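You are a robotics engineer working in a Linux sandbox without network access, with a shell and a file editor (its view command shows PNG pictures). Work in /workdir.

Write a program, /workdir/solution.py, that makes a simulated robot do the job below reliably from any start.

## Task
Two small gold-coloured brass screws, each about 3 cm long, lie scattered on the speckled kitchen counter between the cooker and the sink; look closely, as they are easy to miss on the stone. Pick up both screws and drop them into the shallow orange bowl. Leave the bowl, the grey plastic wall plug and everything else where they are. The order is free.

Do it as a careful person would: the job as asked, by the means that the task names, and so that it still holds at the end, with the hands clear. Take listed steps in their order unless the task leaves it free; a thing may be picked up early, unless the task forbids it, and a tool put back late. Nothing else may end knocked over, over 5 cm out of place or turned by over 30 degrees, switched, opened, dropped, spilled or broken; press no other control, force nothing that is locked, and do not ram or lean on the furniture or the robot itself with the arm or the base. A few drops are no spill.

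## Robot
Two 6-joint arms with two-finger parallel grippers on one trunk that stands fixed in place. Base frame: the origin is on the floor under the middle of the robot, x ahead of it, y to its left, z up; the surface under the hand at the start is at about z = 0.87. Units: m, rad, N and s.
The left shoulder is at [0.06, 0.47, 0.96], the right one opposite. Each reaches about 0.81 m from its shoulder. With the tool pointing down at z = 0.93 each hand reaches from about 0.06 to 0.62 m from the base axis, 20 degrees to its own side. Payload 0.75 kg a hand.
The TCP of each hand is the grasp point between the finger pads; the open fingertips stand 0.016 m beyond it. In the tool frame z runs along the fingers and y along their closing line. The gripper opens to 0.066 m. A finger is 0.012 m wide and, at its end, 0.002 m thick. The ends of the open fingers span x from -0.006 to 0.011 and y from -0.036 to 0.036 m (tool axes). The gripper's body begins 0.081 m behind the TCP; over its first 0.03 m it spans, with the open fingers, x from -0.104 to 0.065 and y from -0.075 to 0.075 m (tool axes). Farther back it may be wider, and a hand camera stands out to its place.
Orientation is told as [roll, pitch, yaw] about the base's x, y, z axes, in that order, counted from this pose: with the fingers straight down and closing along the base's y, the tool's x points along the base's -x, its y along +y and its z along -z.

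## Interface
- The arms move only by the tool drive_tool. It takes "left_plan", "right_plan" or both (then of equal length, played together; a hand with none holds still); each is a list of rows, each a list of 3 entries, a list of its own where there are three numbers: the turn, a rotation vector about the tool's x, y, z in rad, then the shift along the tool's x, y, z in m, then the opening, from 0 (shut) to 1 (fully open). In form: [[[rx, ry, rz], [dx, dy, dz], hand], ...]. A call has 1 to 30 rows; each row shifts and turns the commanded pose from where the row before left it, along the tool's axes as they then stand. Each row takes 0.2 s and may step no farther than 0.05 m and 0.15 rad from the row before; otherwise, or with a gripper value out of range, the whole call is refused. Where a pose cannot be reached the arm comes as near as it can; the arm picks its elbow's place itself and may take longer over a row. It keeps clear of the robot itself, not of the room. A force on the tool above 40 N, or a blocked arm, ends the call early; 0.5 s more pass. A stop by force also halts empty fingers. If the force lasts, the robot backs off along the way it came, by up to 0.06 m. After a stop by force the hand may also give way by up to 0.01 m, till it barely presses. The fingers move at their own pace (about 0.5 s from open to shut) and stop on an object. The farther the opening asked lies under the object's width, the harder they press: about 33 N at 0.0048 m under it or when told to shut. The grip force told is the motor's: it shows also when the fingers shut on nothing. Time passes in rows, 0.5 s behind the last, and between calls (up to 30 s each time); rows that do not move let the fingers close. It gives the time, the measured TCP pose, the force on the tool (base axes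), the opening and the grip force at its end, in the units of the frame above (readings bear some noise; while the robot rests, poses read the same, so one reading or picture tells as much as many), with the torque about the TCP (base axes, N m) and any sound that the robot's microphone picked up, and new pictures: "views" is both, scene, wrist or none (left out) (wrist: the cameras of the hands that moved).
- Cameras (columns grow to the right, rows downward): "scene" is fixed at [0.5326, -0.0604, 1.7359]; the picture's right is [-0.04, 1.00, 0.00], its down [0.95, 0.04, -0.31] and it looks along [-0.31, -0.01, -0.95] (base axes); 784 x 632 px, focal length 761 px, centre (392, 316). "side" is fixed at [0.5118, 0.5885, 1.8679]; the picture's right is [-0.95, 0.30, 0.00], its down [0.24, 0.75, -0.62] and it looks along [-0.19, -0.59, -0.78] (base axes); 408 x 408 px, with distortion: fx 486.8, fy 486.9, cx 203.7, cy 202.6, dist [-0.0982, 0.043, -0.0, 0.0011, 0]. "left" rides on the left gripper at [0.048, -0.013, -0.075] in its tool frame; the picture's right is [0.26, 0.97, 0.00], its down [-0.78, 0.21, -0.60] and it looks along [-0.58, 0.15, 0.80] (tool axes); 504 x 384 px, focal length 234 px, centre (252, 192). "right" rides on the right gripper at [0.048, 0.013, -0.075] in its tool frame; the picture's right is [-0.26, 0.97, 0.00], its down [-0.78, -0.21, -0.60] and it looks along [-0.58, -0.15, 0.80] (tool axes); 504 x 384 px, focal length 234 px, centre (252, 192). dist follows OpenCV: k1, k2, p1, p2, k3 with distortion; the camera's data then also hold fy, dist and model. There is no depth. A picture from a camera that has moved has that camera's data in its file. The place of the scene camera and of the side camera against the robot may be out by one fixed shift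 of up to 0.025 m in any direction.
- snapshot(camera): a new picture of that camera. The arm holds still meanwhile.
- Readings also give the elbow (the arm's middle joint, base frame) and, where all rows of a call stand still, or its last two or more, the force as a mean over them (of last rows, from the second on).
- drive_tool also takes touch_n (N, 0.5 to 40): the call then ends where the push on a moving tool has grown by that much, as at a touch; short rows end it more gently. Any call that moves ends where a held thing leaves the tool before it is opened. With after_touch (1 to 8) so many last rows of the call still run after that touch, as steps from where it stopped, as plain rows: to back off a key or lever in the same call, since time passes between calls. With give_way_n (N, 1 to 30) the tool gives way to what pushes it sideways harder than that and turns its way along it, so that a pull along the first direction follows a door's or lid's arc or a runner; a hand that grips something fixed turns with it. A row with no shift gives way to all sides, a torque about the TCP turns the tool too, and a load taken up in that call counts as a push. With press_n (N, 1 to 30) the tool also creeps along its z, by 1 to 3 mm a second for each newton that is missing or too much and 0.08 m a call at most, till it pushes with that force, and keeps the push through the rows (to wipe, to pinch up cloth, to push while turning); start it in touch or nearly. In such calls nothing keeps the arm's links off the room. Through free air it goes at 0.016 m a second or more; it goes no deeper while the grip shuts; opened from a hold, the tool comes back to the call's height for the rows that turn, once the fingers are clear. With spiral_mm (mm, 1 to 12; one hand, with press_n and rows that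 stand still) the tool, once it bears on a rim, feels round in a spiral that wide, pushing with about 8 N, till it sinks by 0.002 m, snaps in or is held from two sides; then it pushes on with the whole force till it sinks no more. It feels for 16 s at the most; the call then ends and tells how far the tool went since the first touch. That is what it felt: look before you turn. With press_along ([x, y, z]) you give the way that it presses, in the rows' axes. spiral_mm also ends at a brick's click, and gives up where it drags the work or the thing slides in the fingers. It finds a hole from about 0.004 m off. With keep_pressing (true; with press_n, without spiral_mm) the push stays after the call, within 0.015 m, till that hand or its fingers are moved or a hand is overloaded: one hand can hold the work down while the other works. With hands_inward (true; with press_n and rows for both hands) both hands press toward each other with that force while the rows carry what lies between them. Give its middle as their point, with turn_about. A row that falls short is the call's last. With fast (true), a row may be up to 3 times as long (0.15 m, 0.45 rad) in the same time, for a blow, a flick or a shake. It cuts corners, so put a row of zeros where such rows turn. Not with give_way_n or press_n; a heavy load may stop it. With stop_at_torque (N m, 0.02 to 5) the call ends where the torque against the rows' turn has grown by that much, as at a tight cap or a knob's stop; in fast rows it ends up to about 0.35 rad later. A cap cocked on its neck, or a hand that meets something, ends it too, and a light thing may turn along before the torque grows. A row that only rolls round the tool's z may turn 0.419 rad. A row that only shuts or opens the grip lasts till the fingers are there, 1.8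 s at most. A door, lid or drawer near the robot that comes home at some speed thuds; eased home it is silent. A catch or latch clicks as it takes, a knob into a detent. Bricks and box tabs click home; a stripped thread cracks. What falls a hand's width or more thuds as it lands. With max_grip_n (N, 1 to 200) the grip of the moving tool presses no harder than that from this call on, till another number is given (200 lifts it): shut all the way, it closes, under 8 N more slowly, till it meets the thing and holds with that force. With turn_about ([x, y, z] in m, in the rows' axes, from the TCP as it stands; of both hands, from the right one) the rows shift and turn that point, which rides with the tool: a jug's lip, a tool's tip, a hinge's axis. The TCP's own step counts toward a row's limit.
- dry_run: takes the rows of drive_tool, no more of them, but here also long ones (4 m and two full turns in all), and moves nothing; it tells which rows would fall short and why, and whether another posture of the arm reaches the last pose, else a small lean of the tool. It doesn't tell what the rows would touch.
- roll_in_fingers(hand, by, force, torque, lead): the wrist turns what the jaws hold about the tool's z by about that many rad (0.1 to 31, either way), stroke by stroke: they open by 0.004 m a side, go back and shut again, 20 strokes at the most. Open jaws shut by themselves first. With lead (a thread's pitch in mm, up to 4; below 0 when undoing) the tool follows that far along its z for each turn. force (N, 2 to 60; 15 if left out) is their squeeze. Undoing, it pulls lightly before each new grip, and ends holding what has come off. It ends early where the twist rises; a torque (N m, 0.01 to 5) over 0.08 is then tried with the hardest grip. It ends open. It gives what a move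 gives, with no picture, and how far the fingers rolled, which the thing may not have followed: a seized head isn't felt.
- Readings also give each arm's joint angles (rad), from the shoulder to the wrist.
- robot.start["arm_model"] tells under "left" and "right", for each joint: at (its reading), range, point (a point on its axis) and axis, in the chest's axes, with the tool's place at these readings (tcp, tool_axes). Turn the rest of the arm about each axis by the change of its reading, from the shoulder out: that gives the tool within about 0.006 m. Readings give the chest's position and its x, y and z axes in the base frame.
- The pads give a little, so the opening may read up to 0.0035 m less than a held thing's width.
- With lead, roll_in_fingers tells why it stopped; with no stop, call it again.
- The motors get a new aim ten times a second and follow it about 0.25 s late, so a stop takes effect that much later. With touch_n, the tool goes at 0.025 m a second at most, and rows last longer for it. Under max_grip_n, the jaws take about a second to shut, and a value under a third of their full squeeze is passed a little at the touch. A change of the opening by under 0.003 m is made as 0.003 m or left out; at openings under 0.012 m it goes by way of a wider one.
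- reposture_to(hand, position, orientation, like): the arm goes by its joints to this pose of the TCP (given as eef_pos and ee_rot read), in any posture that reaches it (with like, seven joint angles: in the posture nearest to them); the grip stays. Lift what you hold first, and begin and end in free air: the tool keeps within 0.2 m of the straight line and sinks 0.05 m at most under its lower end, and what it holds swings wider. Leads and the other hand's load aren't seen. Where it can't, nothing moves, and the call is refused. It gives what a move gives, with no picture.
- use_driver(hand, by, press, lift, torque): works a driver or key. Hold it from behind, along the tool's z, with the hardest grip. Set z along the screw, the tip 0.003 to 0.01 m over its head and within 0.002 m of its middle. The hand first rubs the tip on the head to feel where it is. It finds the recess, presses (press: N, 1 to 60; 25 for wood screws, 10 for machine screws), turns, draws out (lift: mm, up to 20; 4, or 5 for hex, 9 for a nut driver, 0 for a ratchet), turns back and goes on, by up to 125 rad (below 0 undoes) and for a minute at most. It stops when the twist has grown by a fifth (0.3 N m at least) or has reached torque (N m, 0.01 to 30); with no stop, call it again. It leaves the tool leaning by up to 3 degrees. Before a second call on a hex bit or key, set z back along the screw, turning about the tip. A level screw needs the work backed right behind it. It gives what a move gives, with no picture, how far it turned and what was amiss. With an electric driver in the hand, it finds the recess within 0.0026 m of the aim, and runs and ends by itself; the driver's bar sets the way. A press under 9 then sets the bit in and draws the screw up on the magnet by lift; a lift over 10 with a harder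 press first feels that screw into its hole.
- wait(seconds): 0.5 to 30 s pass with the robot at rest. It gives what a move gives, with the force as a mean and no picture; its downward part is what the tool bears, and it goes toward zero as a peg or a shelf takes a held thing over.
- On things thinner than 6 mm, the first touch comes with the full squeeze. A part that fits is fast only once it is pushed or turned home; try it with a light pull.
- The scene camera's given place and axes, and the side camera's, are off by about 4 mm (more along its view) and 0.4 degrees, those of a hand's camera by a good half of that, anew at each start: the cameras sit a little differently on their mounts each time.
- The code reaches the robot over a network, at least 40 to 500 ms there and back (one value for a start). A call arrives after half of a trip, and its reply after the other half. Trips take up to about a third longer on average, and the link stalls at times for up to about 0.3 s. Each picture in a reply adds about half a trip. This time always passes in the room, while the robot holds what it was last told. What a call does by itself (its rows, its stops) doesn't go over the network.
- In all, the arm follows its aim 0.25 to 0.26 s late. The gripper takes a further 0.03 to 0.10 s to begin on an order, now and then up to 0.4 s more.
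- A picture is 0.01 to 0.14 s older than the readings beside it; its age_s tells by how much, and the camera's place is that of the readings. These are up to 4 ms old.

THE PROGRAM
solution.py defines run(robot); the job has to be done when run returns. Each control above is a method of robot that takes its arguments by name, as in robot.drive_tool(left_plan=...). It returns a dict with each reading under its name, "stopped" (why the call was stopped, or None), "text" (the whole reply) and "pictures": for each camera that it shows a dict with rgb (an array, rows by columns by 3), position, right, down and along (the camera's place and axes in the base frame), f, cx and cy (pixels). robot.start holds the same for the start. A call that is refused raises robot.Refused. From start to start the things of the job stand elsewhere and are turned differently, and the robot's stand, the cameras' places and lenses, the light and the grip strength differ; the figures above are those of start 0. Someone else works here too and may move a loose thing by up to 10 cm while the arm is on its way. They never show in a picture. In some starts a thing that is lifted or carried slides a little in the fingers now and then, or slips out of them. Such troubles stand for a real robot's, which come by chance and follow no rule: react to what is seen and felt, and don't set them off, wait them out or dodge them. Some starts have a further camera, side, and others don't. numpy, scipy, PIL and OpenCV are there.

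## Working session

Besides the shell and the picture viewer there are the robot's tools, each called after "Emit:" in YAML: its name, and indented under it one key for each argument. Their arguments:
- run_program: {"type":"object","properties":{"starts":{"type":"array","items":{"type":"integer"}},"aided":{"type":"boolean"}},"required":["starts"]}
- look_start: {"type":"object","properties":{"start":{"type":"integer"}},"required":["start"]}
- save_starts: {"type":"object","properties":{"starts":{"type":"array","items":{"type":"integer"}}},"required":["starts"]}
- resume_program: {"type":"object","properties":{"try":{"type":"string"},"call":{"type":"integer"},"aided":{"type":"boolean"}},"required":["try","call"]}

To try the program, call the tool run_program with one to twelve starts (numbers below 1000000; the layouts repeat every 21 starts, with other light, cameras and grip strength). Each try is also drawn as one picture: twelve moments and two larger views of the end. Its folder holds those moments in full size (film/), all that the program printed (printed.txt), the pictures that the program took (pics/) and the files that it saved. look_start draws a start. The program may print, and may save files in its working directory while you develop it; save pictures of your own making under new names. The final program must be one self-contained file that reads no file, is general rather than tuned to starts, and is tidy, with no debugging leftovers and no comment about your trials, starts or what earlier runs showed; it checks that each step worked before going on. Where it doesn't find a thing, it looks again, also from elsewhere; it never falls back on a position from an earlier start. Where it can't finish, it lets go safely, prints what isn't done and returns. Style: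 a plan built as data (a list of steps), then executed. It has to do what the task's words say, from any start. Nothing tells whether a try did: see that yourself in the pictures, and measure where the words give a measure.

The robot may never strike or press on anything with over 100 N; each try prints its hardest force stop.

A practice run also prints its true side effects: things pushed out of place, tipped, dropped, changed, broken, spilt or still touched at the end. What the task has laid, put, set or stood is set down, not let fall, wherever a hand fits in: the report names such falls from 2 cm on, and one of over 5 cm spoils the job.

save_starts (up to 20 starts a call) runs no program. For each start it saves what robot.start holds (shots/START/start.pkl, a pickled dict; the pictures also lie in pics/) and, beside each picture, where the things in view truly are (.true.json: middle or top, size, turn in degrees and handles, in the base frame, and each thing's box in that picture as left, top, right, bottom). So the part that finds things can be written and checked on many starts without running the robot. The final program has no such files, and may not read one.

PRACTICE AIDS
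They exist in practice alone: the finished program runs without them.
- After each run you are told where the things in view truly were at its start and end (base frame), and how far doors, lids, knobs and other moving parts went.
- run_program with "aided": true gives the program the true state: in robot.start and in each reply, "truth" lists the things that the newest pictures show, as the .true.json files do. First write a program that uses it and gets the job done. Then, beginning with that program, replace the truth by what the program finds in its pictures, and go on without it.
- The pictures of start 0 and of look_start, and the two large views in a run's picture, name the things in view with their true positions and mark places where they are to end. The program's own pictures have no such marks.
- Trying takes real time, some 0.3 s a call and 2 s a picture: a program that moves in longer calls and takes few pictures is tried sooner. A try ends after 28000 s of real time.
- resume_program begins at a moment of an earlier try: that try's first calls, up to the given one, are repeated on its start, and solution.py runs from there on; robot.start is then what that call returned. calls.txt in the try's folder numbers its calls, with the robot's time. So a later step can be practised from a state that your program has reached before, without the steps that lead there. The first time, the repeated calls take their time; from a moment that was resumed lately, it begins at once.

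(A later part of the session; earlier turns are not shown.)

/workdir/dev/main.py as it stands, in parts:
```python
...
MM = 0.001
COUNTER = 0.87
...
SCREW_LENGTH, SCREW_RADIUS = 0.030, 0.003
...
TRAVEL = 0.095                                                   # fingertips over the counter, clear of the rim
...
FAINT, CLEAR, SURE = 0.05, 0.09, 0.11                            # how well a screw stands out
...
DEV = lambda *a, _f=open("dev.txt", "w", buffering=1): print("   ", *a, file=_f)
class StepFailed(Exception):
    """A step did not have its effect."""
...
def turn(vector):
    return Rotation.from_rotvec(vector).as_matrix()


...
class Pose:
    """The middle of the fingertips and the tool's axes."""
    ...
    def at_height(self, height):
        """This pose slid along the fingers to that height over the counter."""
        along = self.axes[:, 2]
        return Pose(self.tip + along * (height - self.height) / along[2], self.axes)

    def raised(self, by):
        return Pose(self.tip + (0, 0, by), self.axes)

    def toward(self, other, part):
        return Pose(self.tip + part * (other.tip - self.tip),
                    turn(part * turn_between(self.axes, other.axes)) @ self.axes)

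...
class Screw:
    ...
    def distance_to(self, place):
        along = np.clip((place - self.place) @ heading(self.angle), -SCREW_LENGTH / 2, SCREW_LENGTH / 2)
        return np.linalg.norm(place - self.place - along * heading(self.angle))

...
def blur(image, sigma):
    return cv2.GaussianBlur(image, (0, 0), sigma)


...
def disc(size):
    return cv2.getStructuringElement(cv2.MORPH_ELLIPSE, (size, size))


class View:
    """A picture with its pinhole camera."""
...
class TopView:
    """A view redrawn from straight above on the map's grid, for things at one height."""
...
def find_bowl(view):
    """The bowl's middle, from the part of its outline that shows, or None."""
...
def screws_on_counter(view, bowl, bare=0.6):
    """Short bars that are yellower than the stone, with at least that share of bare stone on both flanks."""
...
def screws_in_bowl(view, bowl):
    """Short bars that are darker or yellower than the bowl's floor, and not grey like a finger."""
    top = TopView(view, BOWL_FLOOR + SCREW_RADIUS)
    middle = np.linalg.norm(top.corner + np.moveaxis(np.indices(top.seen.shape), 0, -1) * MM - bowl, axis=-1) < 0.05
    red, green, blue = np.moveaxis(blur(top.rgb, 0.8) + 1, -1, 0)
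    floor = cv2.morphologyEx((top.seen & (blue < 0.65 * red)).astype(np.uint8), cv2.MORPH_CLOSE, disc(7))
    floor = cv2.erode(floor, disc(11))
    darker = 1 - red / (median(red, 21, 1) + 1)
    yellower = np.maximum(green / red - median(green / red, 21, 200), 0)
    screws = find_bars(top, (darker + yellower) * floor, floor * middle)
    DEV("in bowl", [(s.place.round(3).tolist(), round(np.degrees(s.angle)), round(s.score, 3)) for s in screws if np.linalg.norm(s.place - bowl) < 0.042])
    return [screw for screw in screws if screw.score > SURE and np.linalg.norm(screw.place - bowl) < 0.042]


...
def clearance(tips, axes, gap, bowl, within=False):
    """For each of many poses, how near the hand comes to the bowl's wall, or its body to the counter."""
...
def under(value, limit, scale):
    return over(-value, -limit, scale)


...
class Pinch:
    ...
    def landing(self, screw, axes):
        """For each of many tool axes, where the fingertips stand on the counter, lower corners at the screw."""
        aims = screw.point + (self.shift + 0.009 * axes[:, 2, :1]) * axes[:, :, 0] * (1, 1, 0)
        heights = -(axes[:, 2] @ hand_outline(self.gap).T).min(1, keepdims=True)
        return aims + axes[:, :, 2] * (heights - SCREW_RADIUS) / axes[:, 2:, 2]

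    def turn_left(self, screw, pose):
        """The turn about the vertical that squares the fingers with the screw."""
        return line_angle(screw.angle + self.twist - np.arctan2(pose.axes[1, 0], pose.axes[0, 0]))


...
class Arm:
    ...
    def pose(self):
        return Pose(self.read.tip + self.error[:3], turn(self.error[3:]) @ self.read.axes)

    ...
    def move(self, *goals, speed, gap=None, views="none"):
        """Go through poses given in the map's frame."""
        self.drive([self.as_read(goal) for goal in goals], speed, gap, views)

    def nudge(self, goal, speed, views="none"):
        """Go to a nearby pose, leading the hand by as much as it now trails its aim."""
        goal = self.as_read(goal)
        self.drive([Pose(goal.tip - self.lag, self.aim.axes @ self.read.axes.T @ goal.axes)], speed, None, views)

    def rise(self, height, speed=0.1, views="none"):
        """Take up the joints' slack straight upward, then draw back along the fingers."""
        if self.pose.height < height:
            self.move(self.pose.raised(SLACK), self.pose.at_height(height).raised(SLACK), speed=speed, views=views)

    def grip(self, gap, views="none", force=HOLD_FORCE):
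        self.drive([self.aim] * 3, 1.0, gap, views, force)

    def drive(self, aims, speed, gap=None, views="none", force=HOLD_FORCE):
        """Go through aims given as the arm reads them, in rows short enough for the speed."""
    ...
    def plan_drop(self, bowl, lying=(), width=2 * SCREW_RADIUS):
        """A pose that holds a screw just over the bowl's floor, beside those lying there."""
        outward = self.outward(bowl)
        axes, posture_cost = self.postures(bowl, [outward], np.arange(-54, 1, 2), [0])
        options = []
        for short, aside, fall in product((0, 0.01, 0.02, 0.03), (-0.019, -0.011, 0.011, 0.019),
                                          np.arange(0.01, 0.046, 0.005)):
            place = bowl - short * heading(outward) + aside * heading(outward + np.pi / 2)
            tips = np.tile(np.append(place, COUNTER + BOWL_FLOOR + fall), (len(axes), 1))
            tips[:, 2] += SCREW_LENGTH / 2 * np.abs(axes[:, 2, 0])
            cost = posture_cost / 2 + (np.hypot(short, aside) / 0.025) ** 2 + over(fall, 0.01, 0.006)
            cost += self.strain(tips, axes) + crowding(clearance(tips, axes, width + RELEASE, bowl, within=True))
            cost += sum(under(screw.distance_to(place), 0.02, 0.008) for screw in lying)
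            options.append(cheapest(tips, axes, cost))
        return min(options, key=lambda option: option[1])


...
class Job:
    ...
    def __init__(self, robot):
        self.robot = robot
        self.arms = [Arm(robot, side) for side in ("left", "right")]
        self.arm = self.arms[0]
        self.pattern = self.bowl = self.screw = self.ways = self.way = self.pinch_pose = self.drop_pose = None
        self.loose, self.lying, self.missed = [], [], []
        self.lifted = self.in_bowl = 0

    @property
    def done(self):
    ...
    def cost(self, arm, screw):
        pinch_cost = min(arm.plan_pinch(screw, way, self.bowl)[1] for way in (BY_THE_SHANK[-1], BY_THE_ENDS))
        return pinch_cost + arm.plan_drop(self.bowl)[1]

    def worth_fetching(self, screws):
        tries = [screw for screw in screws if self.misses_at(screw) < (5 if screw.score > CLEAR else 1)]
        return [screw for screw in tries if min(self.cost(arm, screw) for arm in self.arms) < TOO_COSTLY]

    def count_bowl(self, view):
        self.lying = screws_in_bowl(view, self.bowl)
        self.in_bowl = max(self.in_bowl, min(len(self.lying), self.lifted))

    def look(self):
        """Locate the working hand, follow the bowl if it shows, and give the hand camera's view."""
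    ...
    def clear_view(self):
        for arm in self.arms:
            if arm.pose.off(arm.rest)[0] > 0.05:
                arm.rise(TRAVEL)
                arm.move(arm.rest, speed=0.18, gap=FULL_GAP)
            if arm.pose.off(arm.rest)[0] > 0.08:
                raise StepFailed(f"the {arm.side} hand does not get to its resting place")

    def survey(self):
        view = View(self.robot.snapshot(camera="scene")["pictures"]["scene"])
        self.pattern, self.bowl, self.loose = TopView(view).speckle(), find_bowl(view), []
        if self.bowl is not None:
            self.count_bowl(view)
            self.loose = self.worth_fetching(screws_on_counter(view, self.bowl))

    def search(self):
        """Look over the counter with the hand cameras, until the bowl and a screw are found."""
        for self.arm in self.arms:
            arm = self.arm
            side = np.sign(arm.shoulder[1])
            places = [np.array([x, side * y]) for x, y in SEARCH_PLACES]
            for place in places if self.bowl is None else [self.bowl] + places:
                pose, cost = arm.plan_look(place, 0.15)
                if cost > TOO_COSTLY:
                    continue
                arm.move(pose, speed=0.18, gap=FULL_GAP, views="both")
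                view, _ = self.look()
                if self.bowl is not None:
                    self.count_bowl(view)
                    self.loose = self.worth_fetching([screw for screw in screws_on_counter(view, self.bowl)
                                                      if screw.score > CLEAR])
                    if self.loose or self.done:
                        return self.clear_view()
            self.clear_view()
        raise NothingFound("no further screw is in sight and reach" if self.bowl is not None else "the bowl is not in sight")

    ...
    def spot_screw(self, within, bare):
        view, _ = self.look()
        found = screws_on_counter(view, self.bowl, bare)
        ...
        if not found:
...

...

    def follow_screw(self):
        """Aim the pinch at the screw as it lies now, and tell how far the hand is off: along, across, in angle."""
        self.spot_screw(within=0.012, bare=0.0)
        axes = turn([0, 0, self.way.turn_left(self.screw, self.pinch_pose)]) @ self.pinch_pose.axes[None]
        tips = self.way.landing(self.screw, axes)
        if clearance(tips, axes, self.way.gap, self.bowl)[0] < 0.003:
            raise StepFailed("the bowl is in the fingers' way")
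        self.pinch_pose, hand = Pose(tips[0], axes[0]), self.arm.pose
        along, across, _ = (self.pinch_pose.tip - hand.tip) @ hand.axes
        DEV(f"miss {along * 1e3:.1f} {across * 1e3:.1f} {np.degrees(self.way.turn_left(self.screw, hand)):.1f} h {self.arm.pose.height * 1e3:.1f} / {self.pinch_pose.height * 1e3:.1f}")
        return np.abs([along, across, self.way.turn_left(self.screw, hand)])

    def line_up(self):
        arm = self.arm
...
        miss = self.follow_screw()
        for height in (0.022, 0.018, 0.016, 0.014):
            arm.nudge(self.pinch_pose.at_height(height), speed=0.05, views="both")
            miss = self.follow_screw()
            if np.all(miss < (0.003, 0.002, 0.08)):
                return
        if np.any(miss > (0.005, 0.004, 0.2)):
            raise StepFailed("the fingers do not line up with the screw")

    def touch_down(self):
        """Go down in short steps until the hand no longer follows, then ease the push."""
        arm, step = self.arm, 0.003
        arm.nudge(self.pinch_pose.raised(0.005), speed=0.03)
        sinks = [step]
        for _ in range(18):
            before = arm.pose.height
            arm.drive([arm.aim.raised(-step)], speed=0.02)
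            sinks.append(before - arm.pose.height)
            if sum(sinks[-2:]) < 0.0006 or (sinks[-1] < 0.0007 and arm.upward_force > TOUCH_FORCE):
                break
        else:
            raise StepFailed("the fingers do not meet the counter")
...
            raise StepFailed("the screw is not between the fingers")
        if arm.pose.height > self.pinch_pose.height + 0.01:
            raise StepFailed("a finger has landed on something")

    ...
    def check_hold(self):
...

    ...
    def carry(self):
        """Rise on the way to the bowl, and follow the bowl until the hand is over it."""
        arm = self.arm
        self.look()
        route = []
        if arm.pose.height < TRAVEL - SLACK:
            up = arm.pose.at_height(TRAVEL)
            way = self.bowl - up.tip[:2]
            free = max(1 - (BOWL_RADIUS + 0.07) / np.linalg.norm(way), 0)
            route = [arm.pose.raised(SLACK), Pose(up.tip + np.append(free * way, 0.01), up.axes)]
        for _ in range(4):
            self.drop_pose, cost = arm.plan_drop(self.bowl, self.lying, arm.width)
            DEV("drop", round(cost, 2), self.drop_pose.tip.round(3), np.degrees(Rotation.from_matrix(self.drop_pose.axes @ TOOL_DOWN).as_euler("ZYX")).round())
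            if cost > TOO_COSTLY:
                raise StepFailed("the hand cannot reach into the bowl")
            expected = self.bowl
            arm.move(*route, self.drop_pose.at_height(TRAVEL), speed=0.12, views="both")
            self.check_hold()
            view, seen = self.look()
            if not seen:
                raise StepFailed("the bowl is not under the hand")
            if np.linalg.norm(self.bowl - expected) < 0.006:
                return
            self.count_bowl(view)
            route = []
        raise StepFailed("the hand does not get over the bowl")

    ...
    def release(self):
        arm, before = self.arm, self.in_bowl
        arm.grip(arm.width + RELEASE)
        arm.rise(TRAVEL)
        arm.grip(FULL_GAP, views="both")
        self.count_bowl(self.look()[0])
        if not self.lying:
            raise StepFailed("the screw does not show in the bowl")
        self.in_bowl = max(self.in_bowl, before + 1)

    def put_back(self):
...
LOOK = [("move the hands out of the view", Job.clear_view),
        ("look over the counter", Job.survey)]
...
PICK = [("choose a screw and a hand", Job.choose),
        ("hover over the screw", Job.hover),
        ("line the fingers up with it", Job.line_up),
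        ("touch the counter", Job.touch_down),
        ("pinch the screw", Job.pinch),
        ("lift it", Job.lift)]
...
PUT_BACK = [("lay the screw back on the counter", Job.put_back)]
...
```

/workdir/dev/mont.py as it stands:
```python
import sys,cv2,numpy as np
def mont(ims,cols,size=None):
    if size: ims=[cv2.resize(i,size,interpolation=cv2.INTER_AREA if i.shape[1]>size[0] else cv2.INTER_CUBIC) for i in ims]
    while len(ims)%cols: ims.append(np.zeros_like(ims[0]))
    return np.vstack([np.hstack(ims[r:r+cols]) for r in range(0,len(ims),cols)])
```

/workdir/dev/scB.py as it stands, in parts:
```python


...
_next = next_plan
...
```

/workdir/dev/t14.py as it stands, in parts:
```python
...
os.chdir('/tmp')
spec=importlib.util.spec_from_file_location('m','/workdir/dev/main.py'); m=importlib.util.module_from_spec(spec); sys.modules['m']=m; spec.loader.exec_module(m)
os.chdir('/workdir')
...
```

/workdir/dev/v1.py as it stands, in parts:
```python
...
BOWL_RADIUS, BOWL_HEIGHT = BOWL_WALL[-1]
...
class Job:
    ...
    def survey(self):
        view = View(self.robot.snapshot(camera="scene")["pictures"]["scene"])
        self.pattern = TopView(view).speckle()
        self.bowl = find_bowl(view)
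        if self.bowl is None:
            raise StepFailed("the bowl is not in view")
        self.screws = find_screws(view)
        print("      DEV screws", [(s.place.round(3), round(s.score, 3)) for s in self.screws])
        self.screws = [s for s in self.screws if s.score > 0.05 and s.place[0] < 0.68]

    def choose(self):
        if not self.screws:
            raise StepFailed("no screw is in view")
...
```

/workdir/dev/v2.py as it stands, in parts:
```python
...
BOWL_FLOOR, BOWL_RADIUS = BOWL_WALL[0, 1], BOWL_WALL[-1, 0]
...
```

```bash
cd /workdir && grep -v -E "^\s+(reg|bowl)" runs/015_start104/dev.txt | cut -c1-230 | grep -B7 "FAILED" | head -60; ls runs/015_start104/pics | tr '\n' ' '
```

```text
    t107.5 left at [0.497  0.1785 0.8772] lag [-2.3 -0.5 -0.1] [-0.3  0.6  0.1] F [-12.4, 7.2, 3.2] w 0.042 g0.0 None []
    t108.5 left at [0.4981 0.1773 0.876 ] lag [-1.2 -1.7  1.7] [-0.3  0.3  0.1] F [-3.7, 2.9, 4.8] w 0.042 g0.0 None []
    t109.5 left at [0.4984 0.1766 0.874 ] lag [-0.9 -2.4  2.7] [-0.3  0.2  0.1] F [-4.0, 3.2, 5.1] w 0.042 g0.0 None []
    t110.5 left at [0.4991 0.176  0.8739] lag [-0.1 -3.   5.6] [-0.5 -0.1 -0.1] F [-1.9, 2.5, 7.4] w 0.042 g0.1 None []
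    t111.5 left at [0.4997 0.1758 0.8739] lag [ 0.4 -3.2  8.6] [-0.7 -0.2 -0.1] F [-2.2, 2.3, 9.7] w 0.0421 g0.7 None []
    t112.6 left at [0.4996 0.1762 0.8737] lag [ 0.4 -2.8  3.4] [-0.9  0.4  0.6] F [-7.6, 2.8, 3.7] w 0.0421 g0.5 None []
    bars [([0.4526, 0.1925], -86, 0.094, 0.71), ([0.4809, 0.1714], -70, 0.055, 0.13)]
    == FAILED the screw is not where it was
--
    t140.4 left at [0.495  0.1793 0.8794] lag [-4.2  0.8 -0.2] [-0.2  1.   0.1] F [-12.0, 6.2, 3.8] w 0.042 g0.0 None []
    t141.4 left at [0.4958 0.1786 0.8767] lag [-3.4  0.1  0.1] [-0.2  1.   0.1] F [-12.9, 5.9, 3.2] w 0.042 g0.1 None []
    t142.4 left at [0.4968 0.1778 0.874 ] lag [-2.4 -0.7  0.5] [-0.3  0.9 -0. ] F [-9.6, 4.5, 2.9] w 0.042 g0.3 None []
    t143.5 left at [0.4979 0.1772 0.8739] lag [-1.3 -1.3  3.3] [-0.4  0.7 -0. ] F [-4.0, 3.4, 5.7] w 0.042 g0.3 None []
    t144.5 left at [0.4985 0.1768 0.8738] lag [-0.7 -1.7  6.2] [-0.5  0.5  0.1] F [-7.7, 5.1, 7.8] w 0.0421 g0.2 None []
    t145.5 left at [0.4985 0.1771 0.8737] lag [-0.8 -1.4  1.1] [-0.7  1.   0.6] F [-5.8, 1.4, 1.2] w 0.042 g0.1 None []
    bars [([0.4522, 0.192], -86, 0.093, 0.68)]
    == FAILED the screw is not where it was
--
    t174.7 left at [0.4948 0.1794 0.8766] lag [-3.7  0.7  0.7] [-0.5  0.6  0.2] F [-12.8, 6.8, 3.1] w 0.042 g0.1 None []
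    t175.8 left at [0.4962 0.1785 0.877 ] lag [-2.4 -0.2  4.2] [-0.7  0.1 -0. ] F [-5.2, 3.8, 4.9] w 0.042 g0.0 None []
    t176.8 left at [0.4965 0.1782 0.8738] lag [-2.1 -0.5  3.9] [-0.8  0.3  0. ] F [-8.0, 4.7, 4.1] w 0.0421 g0.1 None []
    t177.8 left at [0.4974 0.1774 0.8739] lag [-1.2 -1.2  7. ] [-0.9  0.1  0. ] F [-9.5, 5.6, 8.0] w 0.0421 g0.3 None []
    t178.8 left at [0.4984 0.177  0.8739] lag [-0.2 -1.6 10.1] [-1.1 -0.3  0.1] F [-7.8, 7.1, 10.9] w 0.0421 g0.7 None []
    t179.8 left at [0.4984 0.1771 0.8738] lag [-0.1 -1.5  4.9] [-1.1  0.1  0.4] F [-14.6, 4.9, 4.6] w 0.0423 g1.1 None []
    bars [([0.4525, 0.1929], -86, 0.1, 0.73), ([0.5074, 0.1699], 10, 0.064, 0.01)]
    == FAILED the screw is not where it was
--
    t208.7 left at [0.4973 0.1818 0.8767] lag [-1.9  0.4  0.6] [-0.4  0.4  0.4] F [-13.5, 5.4, 1.5] w 0.0421 g0.0 None []
    t209.8 left at [0.4975 0.181  0.8755] lag [-1.6 -0.3  2.4] [-0.5  0.4  0.1] F [-6.2, 3.2, 3.6] w 0.0421 g0.1 None []
    t210.8 left at [0.4975 0.1805 0.8737] lag [-1.7 -0.8  3.6] [-0.5  0.5  0. ] F [-9.4, 5.4, 5.8] w 0.0421 g0.1 None []
    t211.8 left at [0.4991 0.1795 0.874 ] lag [-0.  -1.8  6.9] [-0.9  0.1  0.1] F [-4.4, 5.0, 9.5] w 0.0421 g0.6 None []
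    t212.8 left at [0.4996 0.1793 0.8739] lag [ 0.4 -2.   9.8] [-1.  -0.   0.3] F [-11.8, 7.7, 12.0] w 0.0424 g1.2 None []
    t213.9 left at [0.4995 0.1796 0.8737] lag [ 0.4 -1.7  4.6] [-1.1  0.5  0.8] F [-8.0, 3.4, 4.8] w 0.0423 g0.1 None []
    bars [([0.4528, 0.1935], -86, 0.098, 0.64)]
    == FAILED the screw is not where it was
--
    t243.1 left at [0.4959 0.1792 0.8767] lag [-1.6 -0.   2.2] [-0.6  0.5  0.2] F [-8.6, 3.8, 3.4] w 0.0428 g0.1 None []
    t244.1 left at [0.4971 0.1788 0.8747] lag [-0.4 -0.4  3.2] [-0.6  0.3  0.3] F [-5.3, 3.3, 4.4] w 0.0428 g0.0 None []
    t245.2 left at [0.4978 0.178  0.8739] lag [ 0.3 -1.2  5.5] [-0.8  0.1  0.2] F [-4.2, 4.1, 6.3] w 0.0428 g0.0 None []
    t246.2 left at [0.4987 0.1774 0.8739] lag [ 1.2 -1.8  8.4] [-1.  -0.2  0.4] F [-1.8, 3.8, 9.4] w 0.043 g0.5 None []
    t247.2 left at [0.5    0.1767 0.874 ] lag [ 2.5 -2.5 11.5] [-1.3 -0.6  0.3] F [0.3, 4.4, 12.1] w 0.0431 g0.6 None []
    t248.2 left at [0.5    0.1771 0.8737] lag [ 2.5 -2.1  6.3] [-1.4  0.   1. ] F [-2.1, 1.8, 6.4] w 0.0428 g1.1 None []
    bars [([0.4527, 0.1925], -86, 0.11, 0.82), ([0.5135, 0.1703], 10, 0.066, 0.02)]
    == FAILED the screw is not where it was
000_left.json 000_left.png 000_right.json 000_right.png 000_scene.json 000_scene.png 000_side.json 000_side.png 002_scene.json 002_scene.png 003_left.json 003_left.png 003_scene.json 003_scene.png 004_left.json 004_left.png 004_scene.json 004_scene.png 005_left.json 005_left.png 005_scene.json 005_scene.png 017_left.json 017_left.png 017_scene.json 017_scene.png 019_left.json 019_left.png 019_scene.json 019_scene.png 022_left.json 022_left.png 031_scene.json 031_scene.png 032_left.json 032_left.png 032_scene.json 032_scene.png 033_left.json 033_left.png 033_scene.json 033_scene.png 034_left.json 034_left.png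 034_scene.json 034_scene.png 041_left.json 041_left.png 041_scene.json 041_scene.png 043_left.json 043_left.png 043_scene.json 043_scene.png 044_left.json 044_left.png 044_scene.json 044_scene.png 046_left.json 046_left.png 046_scene.json 046_scene.png 049_left.json 049_left.png 049_scene.json 049_scene.png 053_scene.json 053_scene.png 054_left.json 054_left.png 054_scene.json 054_scene.png 055_left.json 055_left.png 055_scene.json 055_scene.png 057_left.json 057_left.png 057_scene.json 057_scene.png 058_left.json 058_left.png 058_scene.json 058_scene.png 059_left.json 059_left.png 059_scene.json 059_scene.png 067_left.json 067_left.png 067_scene.json 067_scene.png 071_scene.json 071_scene.png 072_left.json 072_left.png 072_scene.json 072_scene.png 073_left.json 073_left.png 073_scene.json 073_scene.png 075_left.json 075_left.png 075_scene.json 075_scene.png 076_left.json 076_left.png 076_scene.json 076_scene.png 077_left.json 077_left.png 077_scene.json 077_scene.png 083_left.json 083_left.png 083_scene.json 083_scene.png 086_scene.json 086_scene.png 087_left.json 087_left.png 087_scene.json 087_scene.png 088_left.json 088_left.png 088_scene.json 088_scene.png 090_left.json 090_left.png 090_scene.json 090_scene.png 091_left.json 091_left.png 091_scene.json 091_scene.png 092_left.json 092_left.png 092_scene.json 092_scene.png 099_left.json 099_left.png 099_scene.json 099_scene.png 102_scene.json 102_scene.png 103_left.json 103_left.png 103_scene.json 103_scene.png 104_left.json 104_left.png 104_scene.json 104_scene.png 106_left.json 106_left.png 106_scene.json 106_scene.png 107_left.json 107_left.png 107_scene.json 107_scene.png 108_left.json 108_left.png 108_scene.json 108_scene.png 115_left.json 115_left.png 115_scene.json 115_scene.png 118_scene.json 118_scene.png 119_left.json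 119_left.png 119_scene.json 119_scene.png 120_left.json 120_left.png 120_scene.json 120_scene.png 122_left.json 122_left.png 122_scene.json 122_scene.png 123_left.json 123_left.png 123_scene.json 123_scene.png 124_left.json 124_left.png 124_scene.json 124_scene.png 131_left.json 131_left.png 131_scene.json 131_scene.png 134_scene.json 134_scene.png 135_left.json 135_left.png 135_scene.json 135_scene.png 136_left.json 136_left.png 136_scene.json 136_scene.png 137_left.json 137_left.png 137_scene.json 137_scene.png 138_left.json 138_left.png 138_scene.json 138_scene.png 139_left.json 139_left.png 139_scene.json 139_scene.png 140_left.json 140_left.png 140_scene.json 140_scene.png 141_left.json 141_left.png 141_scene.json 141_scene.png 143_right.json 143_right.png 143_scene.json 143_scene.png 144_right.json 144_right.png 144_scene.json 144_scene.png 145_right.json 145_right.png 145_scene.json 145_scene.png 146_right.json 146_right.png 146_scene.json 146_scene.png 147_right.json 147_right.png 147_scene.json 147_scene.png 148_right.json 148_right.png 148_scene.json 148_scene.png 149_right.json 149_right.png 149_scene.json 149_scene.png 
```

```bash
cd /workdir && python - <<'EOF'
from PIL import Image
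fs=['runs/015_start106/pics/048_left.png','runs/015_start106/pics/053_left.png','runs/015_start106/pics/060_left.png','runs/015_start104/pics/059_left.png','runs/015_start104/pics/067_left.png','runs/015_start104/pics/055_left.png']
im=Image.new('RGB',(504*3,384*2))
for k,f in enumerate(fs): im.paste(Image.open(f),((k%3)*504,(k//3)*384))
im.save('/tmp/m.png')
EOF
```

```text
(no output)
```

View /tmp/m.png

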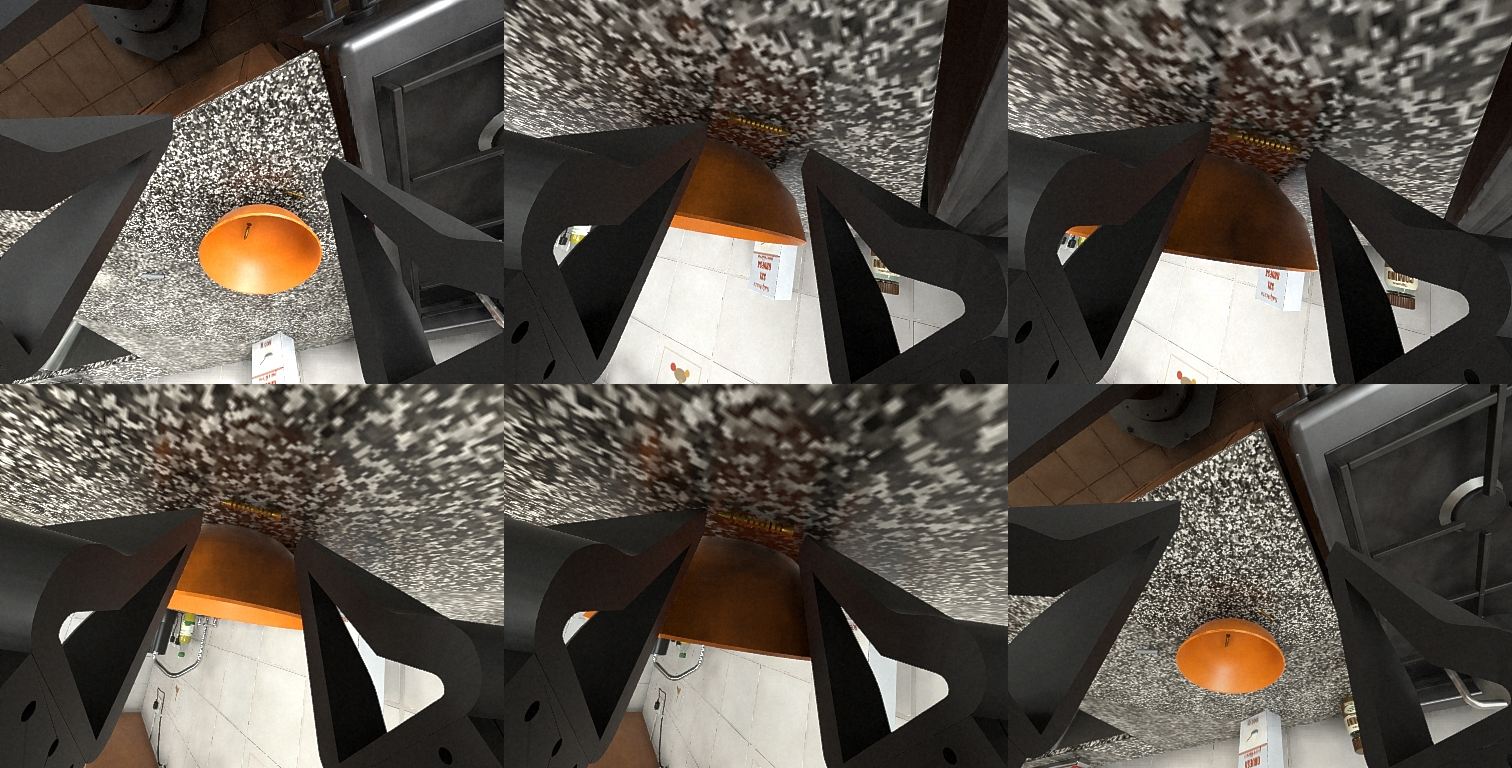

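```bash
cd /workdir && python - <<'EOF'
p='dev/main.py'; s=open(p).read()
def rep(a,b,n=1):
    global s
    assert s.count(a)==n,(a,s.count(a))
    s=s.replace(a,b)
rep('''    top = TopView(view, BOWL_FLOOR + SCREW_RADIUS)
    middle = np.linalg.norm(top.corner + np.moveaxis(np.indices(top.seen.shape), 0, -1) * MM - bowl, axis=-1) < 0.05
    red, green, blue = np.moveaxis(blur(top.rgb, 0.8) + 1, -1, 0)
    floor = cv2.morphologyEx((top.seen & (blue < 0.65 * red)).astype(np.uint8), cv2.MORPH_CLOSE, disc(7))
''','''    level = BOWL_FLOOR + SCREW_RADIUS
    top = TopView(view, level)
    places = top.corner + np.moveaxis(np.indices(top.seen.shape), 0, -1) * MM
    at_rim = places + (view.position[:2] - places) * (BOWL_HEIGHT - level) / (view.position[2] - COUNTER - level)
    in_sight = top.seen & (np.linalg.norm(at_rim - bowl, axis=-1) < BOWL_RADIUS - 0.005)
    middle = np.linalg.norm(places - bowl, axis=-1) < 0.05
    red, green, blue = np.moveaxis(blur(top.rgb, 0.8) + 1, -1, 0)
    floor = cv2.morphologyEx((in_sight & (blue < 0.65 * red)).astype(np.uint8), cv2.MORPH_CLOSE, disc(7))
''')
rep('''        self.lifted = self.in_bowl = 0

''','''        self.lifted = self.delivered = 0

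    @property
    def in_bowl(self):
        """Screws that lie close together show as one, and one that slipped may have landed in the bowl."""
        return max(self.delivered, min(len(self.lying), self.lifted))

''')
rep('''    def count_bowl(self, view):
        self.lying = screws_in_bowl(view, self.bowl)
        self.in_bowl = max(self.in_bowl, min(len(self.lying), self.lifted))

''','')
rep('''            self.count_bowl(view)
            self.loose = self.worth_fetching(screws_on_counter(view, self.bowl))
''','''            self.lying = screws_in_bowl(view, self.bowl)
            self.loose = self.worth_fetching(screws_on_counter(view, self.bowl))
''')
rep('''                if self.bowl is not None:
                    self.count_bowl(view)
                    self.loose = self.worth_fetching([screw for screw in screws_on_counter(view, self.bowl)
                                                      if screw.score > CLEAR])
                    if self.loose or self.done:
                        return self.clear_view()
''','''                if self.bowl is None:
                    continue
                if np.linalg.norm(place - self.bowl) < BOWL_RADIUS:
                    self.lying = screws_in_bowl(view, self.bowl)
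                self.loose = self.worth_fetching([s for s in screws_on_counter(view, self.bowl) if s.score > CLEAR])
                if self.loose or self.done:
                    return self.clear_view()
''')
rep('''            self.count_bowl(view)
            route = []
''','''            self.lying, route = screws_in_bowl(view, self.bowl), []
''')
rep('''        self.count_bowl(self.look()[0])
        if not self.lying:
            raise StepFailed("the screw does not show in the bowl")
        self.in_bowl = max(self.in_bowl, before + 1)
''','''        view, _ = self.look()
        self.lying = screws_in_bowl(view, self.bowl)
        if not self.lying:
            raise StepFailed("the screw does not show in the bowl")
        self.delivered = min(before + 1, self.lifted)
''')
a=s.index("    def follow_screw("); b=s.index("    def touch_down(")
s=s[:a]+'''    def follow_screw(self):
        """Aim the pinch at the screw as it lies now."""
        self.spot_screw(within=0.012, bare=0.0)
        axes = turn([0, 0, self.way.turn_left(self.screw, self.pinch_pose)]) @ self.pinch_pose.axes[None]
        tips = self.way.landing(self.screw, axes)
        if clearance(tips, axes, self.way.gap, self.bowl)[0] < 0.003:
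            raise StepFailed("the bowl is in the fingers' way")
        self.pinch_pose = Pose(tips[0], axes[0])

    def lined_up(self, *limits):
        """Whether the fingers point at the screw within these limits: along their faces, across them, in angle."""
        hand = self.arm.pose
        along, across, _ = (self.pinch_pose.tip - hand.tip) @ hand.axes
        DEV(f"miss {along * 1e3:.1f} {across * 1e3:.1f} {np.degrees(self.way.turn_left(self.screw, hand)):.1f} h {self.arm.pose.height * 1e3:.1f} / {self.pinch_pose.height * 1e3:.1f}")
        return np.all(np.abs([along, across, self.way.turn_left(self.screw, hand)]) < limits)

    def line_up(self):
        arm = self.arm
        arm.move(self.pinch_pose.at_height(0.04), speed=0.1, gap=self.way.gap, views="both")
        self.follow_screw()
        for height in (0.022, 0.018, 0.016, 0.014):
            arm.nudge(self.pinch_pose.at_height(height), speed=0.05, views="both")
            self.follow_screw()
            if self.lined_up(0.003, 0.002, 0.08):
                return
        if not self.lined_up(0.005, 0.004, 0.2):
            raise StepFailed("the fingers do not line up with the screw")

'''+s[b:]
rep('''        arm.drive([arm.aim.raised(0.005)], speed=0.04, views="both")
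        if np.any(self.follow_screw() > (0.007, self.way.gap / 2 - 0.003, 0.35)):
''','''        arm.drive([arm.aim.raised(0.005)], speed=0.04)
        if not self.lined_up(0.008, self.way.gap / 2 - SCREW_RADIUS, 0.35):
''')
open(p,'w').write(s)
EOF
cat dev/t11.py; grep -n "count_bowl" dev/main.py
```

```text
import sys,glob,json,io,contextlib; sys.path.insert(0,'dev')
from mont import *; import main as S
def load(f):
    p=json.load(open(f.replace('.png','.json'))); p['rgb']=cv2.imread(f)[...,::-1]; return p
S.DEV=lambda *a: a[0]=='in bowl' and print([(x[2]) for x in a[1]],end=' ')
for d in sorted(sum((glob.glob(f'runs/{a}*') for a in sys.argv[1:]),[])):
    W=sorted(glob.glob(f'{d}/pics/*_left.png')+glob.glob(f'{d}/pics/*_right.png')); C=sorted(glob.glob(f'{d}/pics/*_scene.png'))
    print(d[5:].ljust(12),end=' ')
    for f in (C[0],C[len(C)//2+1],W[-1],C[-1]):
        v=S.View(load(f)); b=S.find_bowl(v)
        if b is not None: S.screws_in_bowl(v,b)
    print()
```

```bash
cd /workdir && cat > dev/t15.py <<'EOF'
import sys,glob,json,os; sys.path.insert(0,'/workdir/dev')
import cv2,numpy as np
os.chdir('/tmp'); import main as S; os.chdir('/workdir')
S.DEV=lambda *a: None
def load(f):
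    p=json.load(open(f.replace('.png','.json'))); p['rgb']=cv2.imread(f)[...,::-1]; return p
for d in sorted(sum((glob.glob(f'runs/{a}*') for a in sys.argv[1:]),[])):
    W=sorted(glob.glob(f'{d}/pics/*_left.png')+glob.glob(f'{d}/pics/*_right.png')); C=sorted(glob.glob(f'{d}/pics/*_scene.png'))
    out=[]
    for fs in (W[2:],C):
        o=''
        for f in fs:
            v=S.View(load(f)); b=S.find_bowl(v)
            o+='.' if b is None or v.position[2]<0.99 else str(len(S.screws_in_bowl(v,b)))
        out.append(o)
    print(d[5:].ljust(13),*out)
EOF
timeout 550 python dev/t15.py 014 015 012
```

```text
012_start24   00...00....0.110..1110...10..11101.....1.2 00000000000000011011111111111011111111111111022
012_start25   0....0.....1.110..10010....1.2 0000000000000001111111111111111022
012_start27   .....2.....2.11....2.2 00000000000000011111111012
012_start28   00..00...1.11110..1100...2.2 0000000000000001111111111111110002
012_start29   00...00....1.10....3.2 00000000000000011111111122
012_start30   00...0.......10......2 00000000000000011111111111
014_start100  .....1.10....1.2 0000000.0.111111.002
014_start101  00...1.1.....2.2 00000000011011111022
014_start102  .....1.10....2.2 00000000001111110002
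014_start103  00...0.1.....2.2 00000000011111110012
014_start104  0....2.1.....2.2 00000000001111110012
014_start105  0....2.110...3.2 00000000001111110002
014_start106  00...1.100...2.2 00000000011111111022
014_start107  00...1.1.....2.2 00000000001111110002
014_start108  0.....1.110...2.2 000000000001111110002
014_start109  0....1.1.....2.2 00000000011111111122
014_start110  .....0.1......1.2 000000000011111110002
014_start111  .....1.1.....2.2 00000000011111111022
015_start104  00..00.....1.1110...110...110...110...110...111111.10..010 000000000000000011111111111111111111111111111111111111111111111111
015_start106  .....000...1.111..... 0000000000000011111111111
015_start108  0......00...2.110..01110...1.2 0000000000000000011111111111010002
015_start23   0....00....1.1100...100....1.2 00000000000000001011111101111111001
```

```bash
cd /workdir && python - <<'EOF'
p='dev/main.py'; s=open(p).read()
def rep(a,b,n=1):
    global s
    assert s.count(a)==n,(a,s.count(a))
    s=s.replace(a,b)
rep('''    """Short bars that are darker or yellower than the bowl's floor, and not grey like a finger."""''',
    '''    """Short bars that are darker or yellower than the bowl's floor, with their places from the bowl's middle."""''')
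rep('''    return [screw for screw in screws if screw.score > SURE and np.linalg.norm(screw.place - bowl) < 0.042]
''','''    return [Screw(screw.place - bowl, screw.angle, screw.score) for screw in screws
            if screw.score > SURE and np.linalg.norm(screw.place - bowl) < 0.042]
''')
rep("under(screw.distance_to(place), 0.02, 0.008)","under(screw.distance_to(place - bowl), 0.02, 0.008)")
rep('''            view, seen = self.look()
            if not seen:
''','''            _, seen = self.look()
            if not seen:
''')
rep('''            self.lying, route = screws_in_bowl(view, self.bowl), []
''','''            route = []
''')
open(p,'w').write(s)
EOF
cat dev/main.py dev/scB.py > solution.py; (cd /tmp && python -c "
import sys; sys.path.insert(0,'/workdir'); import solution")
```

```text
(no output)
```

Emit:
run_program:
  starts: [104,106,109,100]

```text
start 104: the program ran to its end; ended at 137 s after 71 calls; force stops 0; side effects: none; picture: runs/016_start104/film.png
truly, at the start (base frame, m): wood screw middle [0.324, 0.249, 0.873], turned -17.0 degrees; bowl middle [0.494, 0.128, 0.896], turned -144.0 degrees; wood screw middle [0.334, 0.065, 0.873], turned -29.0 degrees; front right burner knob middle [0.264, 0.37, 0.735], turned to 0.0 degrees (shut 0.0, open 160.0); milk jug middle [0.633, 0.451, 0.94], turned -110.0 degrees; back right burner knob middle [0.264, 0.47, 0.735], turned to 0.0 degrees (shut 0.0, open 160.0); wall plug middle [0.46, -0.015, 0.873], turned -30.0 degrees; back left burner knob middle [0.264, 0.57, 0.735], turned to 0.0 degrees (shut 0.0, open 160.0)
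truly, at the end (base frame, m): wood screw middle [0.472, 0.157, 0.878], turned 130.0 degrees; bowl middle [0.494, 0.128, 0.896], turned -144.0 degrees; wood screw middle [0.483, 0.111, 0.878], turned -131.0 degrees; back right burner knob middle [0.264, 0.47, 0.735], turned to 0.0 degrees (shut 0.0, open 160.0); back left burner knob middle [0.264, 0.57, 0.735], turned to 0.0 degrees (shut 0.0, open 160.0); milk jug middle [0.633, 0.451, 0.94], turned -110.0 degrees; front right burner knob middle [0.264, 0.37, 0.735], turned to 0.0 degrees (shut 0.0, open 160.0)
truly, parts that move: front right burner knob turns from 0 (shut) to 160 (open) degrees: 0 at the start, 0 to 0 on the way, 0 at the end; back right burner knob turns from 0 (shut) to 160 (open) degrees: 0 at the start, 0 to 0 on the way, 0 at the end; back left burner knob turns from 0 (shut) to 160 (open) degrees: 0 at the start, 0 to 0 on the way, 0 at the end; pot cupboard door turns from 0 (shut) to 95 (open) degrees: 0 at the start, 0 to 0 on the way, 0 at the end
TEST near 0.071 95 16.8 width 0.0294
Done: both screws are in the bowl.

start 106: the program ran to its end; ended at 120 s after 64 calls; force stops 0; side effects: none; picture: runs/016_start106/film.png
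truly, at the start (base frame, m): wood screw middle [0.374, 0.22, 0.873], turned 19.0 degrees; bowl middle [0.491, 0.202, 0.896], turned 95.0 degrees; wood screw middle [0.357, 0.139, 0.873], turned 66.0 degrees; front right burner knob middle [0.314, 0.42, 0.735], turned to 0.0 degrees (shut 0.0, open 160.0)
truly, at the end (base frame, m): wood screw middle [0.488, 0.193, 0.878], turned 56.0 degrees; bowl middle [0.491, 0.202, 0.896], turned 95.0 degrees; wood screw middle [0.495, 0.212, 0.878], turned 146.0 degrees; back right burner knob middle [0.314, 0.52, 0.735], turned to 0.0 degrees (shut 0.0, open 160.0); front right burner knob middle [0.314, 0.42, 0.735], turned to 0.0 degrees (shut 0.0, open 160.0); back left burner knob middle [0.314, 0.62, 0.735], turned to 0.0 degrees (shut 0.0, open 160.0); milk jug middle [0.683, 0.501, 0.94], turned -110.0 degrees
truly, parts that move: front right burner knob turns from 0 (shut) to 160 (open) degrees: 0 at the start, 0 to 0 on the way, 0 at the end; back right burner knob turns from 0 (shut) to 160 (open) degrees: 0 at the start, 0 to 0 on the way, 0 at the end; back left burner knob turns from 0 (shut) to 160 (open) degrees: 0 at the start, 0 to 0 on the way, 0 at the end; pot cupboard door turns from 0 (shut) to 95 (open) degrees: 0 at the start, 0 to 0 on the way, 0 at the end
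TEST near 0.074 99 16.7 width 0.0295
Done: both screws are in the bowl.

start 109: the program ran to its end; ended at 148 s after 70 calls; force stops 0; side effects: none; picture: runs/016_start109/film.png
truly, at the start (base frame, m): wood screw middle [0.355, -0.171, 0.873], turned 41.0 degrees; bowl middle [0.604, -0.095, 0.896], turned -98.0 degrees; wood screw middle [0.352, -0.262, 0.873], turned 153.0 degrees; wall plug middle [0.51, -0.271, 0.873], turned -30.0 degrees; milk jug middle [0.683, 0.401, 0.94], turned -110.0 degrees; front left burner knob middle [0.314, 0.62, 0.735], turned to 0.0 degrees (shut 0.0, open 160.0); sponge middle [0.55, -0.51, 0.729]
truly, at the end (base frame, m): wood screw middle [0.605, -0.084, 0.878], turned 124.0 degrees; bowl middle [0.604, -0.095, 0.896], turned -98.0 degrees; wood screw middle [0.601, -0.112, 0.878], turned 28.0 degrees; wall plug middle [0.51, -0.271, 0.873], turned -30.0 degrees
truly, parts that move: front left burner knob turns from 0 (shut) to 160 (open) degrees: 0 at the start, 0 to 0 on the way, 0 at the end; left sink cupboard door turns from 0 (shut) to 95 (open) degrees: 0 at the start, 0 to 0 on the way, 0 at the end; pot cupboard door turns from 0 (shut) to 95 (open) degrees: 0 at the start, 0 to 0 on the way, 0 at the end; front right burner knob turns from 0 (shut) to 160 (open) degrees: 0 at the start, 0 to 0 on the way, 0 at the end; back right burner knob turns from 0 (shut) to 160 (open) degrees: 0 at the start, 0 to 0 on the way, 0 at the end
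TEST near 0.082 102 15.1 width 0.0295
Done: both screws are in the bowl.

start 100: the program ran to its end; ended at 148 s after 73 calls; force stops 0; side effects: none; picture: runs/016_start100/film.png
truly, at the start (base frame, m): wood screw middle [0.317, 0.02, 0.873], turned 87.0 degrees; bowl middle [0.484, -0.071, 0.896], turned 105.0 degrees; wood screw middle [0.336, -0.185, 0.873], turned 19.0 degrees; wall plug middle [0.46, -0.228, 0.873], turned -30.0 degrees
truly, at the end (base frame, m): wood screw middle [0.487, -0.075, 0.878], turned -47.0 degrees; bowl middle [0.484, -0.071, 0.896], turned 105.0 degrees; wood screw middle [0.463, -0.081, 0.878], turned -154.0 degrees; milk jug middle [0.633, 0.451, 0.94], turned -110.0 degrees; wall plug middle [0.46, -0.228, 0.873], turned -30.0 degrees; back right burner knob middle [0.264, 0.47, 0.735], turned to 0.0 degrees (shut 0.0, open 160.0); front right burner knob middle [0.264, 0.37, 0.735], turned to 0.0 degrees (shut 0.0, open 160.0); back left burner knob middle [0.264, 0.57, 0.735], turned to 0.0 degrees (shut 0.0, open 160.0); sponge middle [0.5, -0.46, 0.729]
truly, parts that move: back right burner knob turns from 0 (shut) to 160 (open) degrees: 0 at the start, 0 to 0 on the way, 0 at the end; back left burner knob turns from 0 (shut) to 160 (open) degrees: 0 at the start, 0 to 0 on the way, 0 at the end; front right burner knob turns from 0 (shut) to 160 (open) degrees: 0 at the start, 0 to 0 on the way, 0 at the end; left sink cupboard door turns from 0 (shut) to 95 (open) degrees: 0 at the start, 0 to 0 on the way, 0 at the end; pot cupboard door turns from 0 (shut) to 95 (open) degrees: 0 at the start, 0 to 0 on the way, 0 at the end
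TEST near 0.072 90 15.3 width 0.0293
Done: both screws are in the bowl.
```

```bash
cd /workdir && cat > dev/scC.py <<'EOF'


# ---- test harness: bowl hidden at first, a put-back, a screw let go on the way, and the farther arm
_next = next_plan
_state = {"n": 0, "blind": True}
def _blind(job):
    job.bowl, job.loose = None, []
def _let_go(job):
    rng = np.random.default_rng(int(job.robot.start["pictures"]["scene"]["rgb"].sum()))
    arm = job.arm
    arm.rise(TRAVEL)
    goal = arm.plan_drop(job.bowl)[0].at_height(TRAVEL)
    part = rng.uniform(0.1, 0.8)
    arm.move(arm.pose.toward(goal, part), speed=0.12)
    print("TEST let go at", arm.pose.tip.round(3), "from bowl", np.linalg.norm(arm.pose.tip[:2] - job.bowl).round(3))
    arm.move(arm.pose.toward(goal, 0.3), speed=0.1, gap=0.02)
    arm.grip(0.0); job.check_hold()
def _far(job):
    other = [a for a in job.arms if a is not job.arm][0]
    c = job.cost(other, job.screw)
    print("TEST far arm cost", round(c, 1))
    if c < 45: job.arm = other
def next_plan(job, failures):
    plan = _next(job, failures)
    if plan is LOOK and _state["blind"]:
        _state["blind"] = False
        return LOOK + [("TEST blind", _blind)]
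    if plan[0] is PICK[0]:
        _state["n"] += 1
        if _state["n"] == 1: return PICK + PUT_BACK + LOOK
        if _state["n"] == 2: return PICK + [("TEST let go", _let_go)]
        return PICK[:1] + [("TEST far", _far)] + plan[1:]
    return plan
EOF
cat dev/main.py dev/scC.py > solution.py; (cd /tmp && python -c "
import sys; sys.path.insert(0,'/workdir'); import solution")
```

```text
(no output)
```

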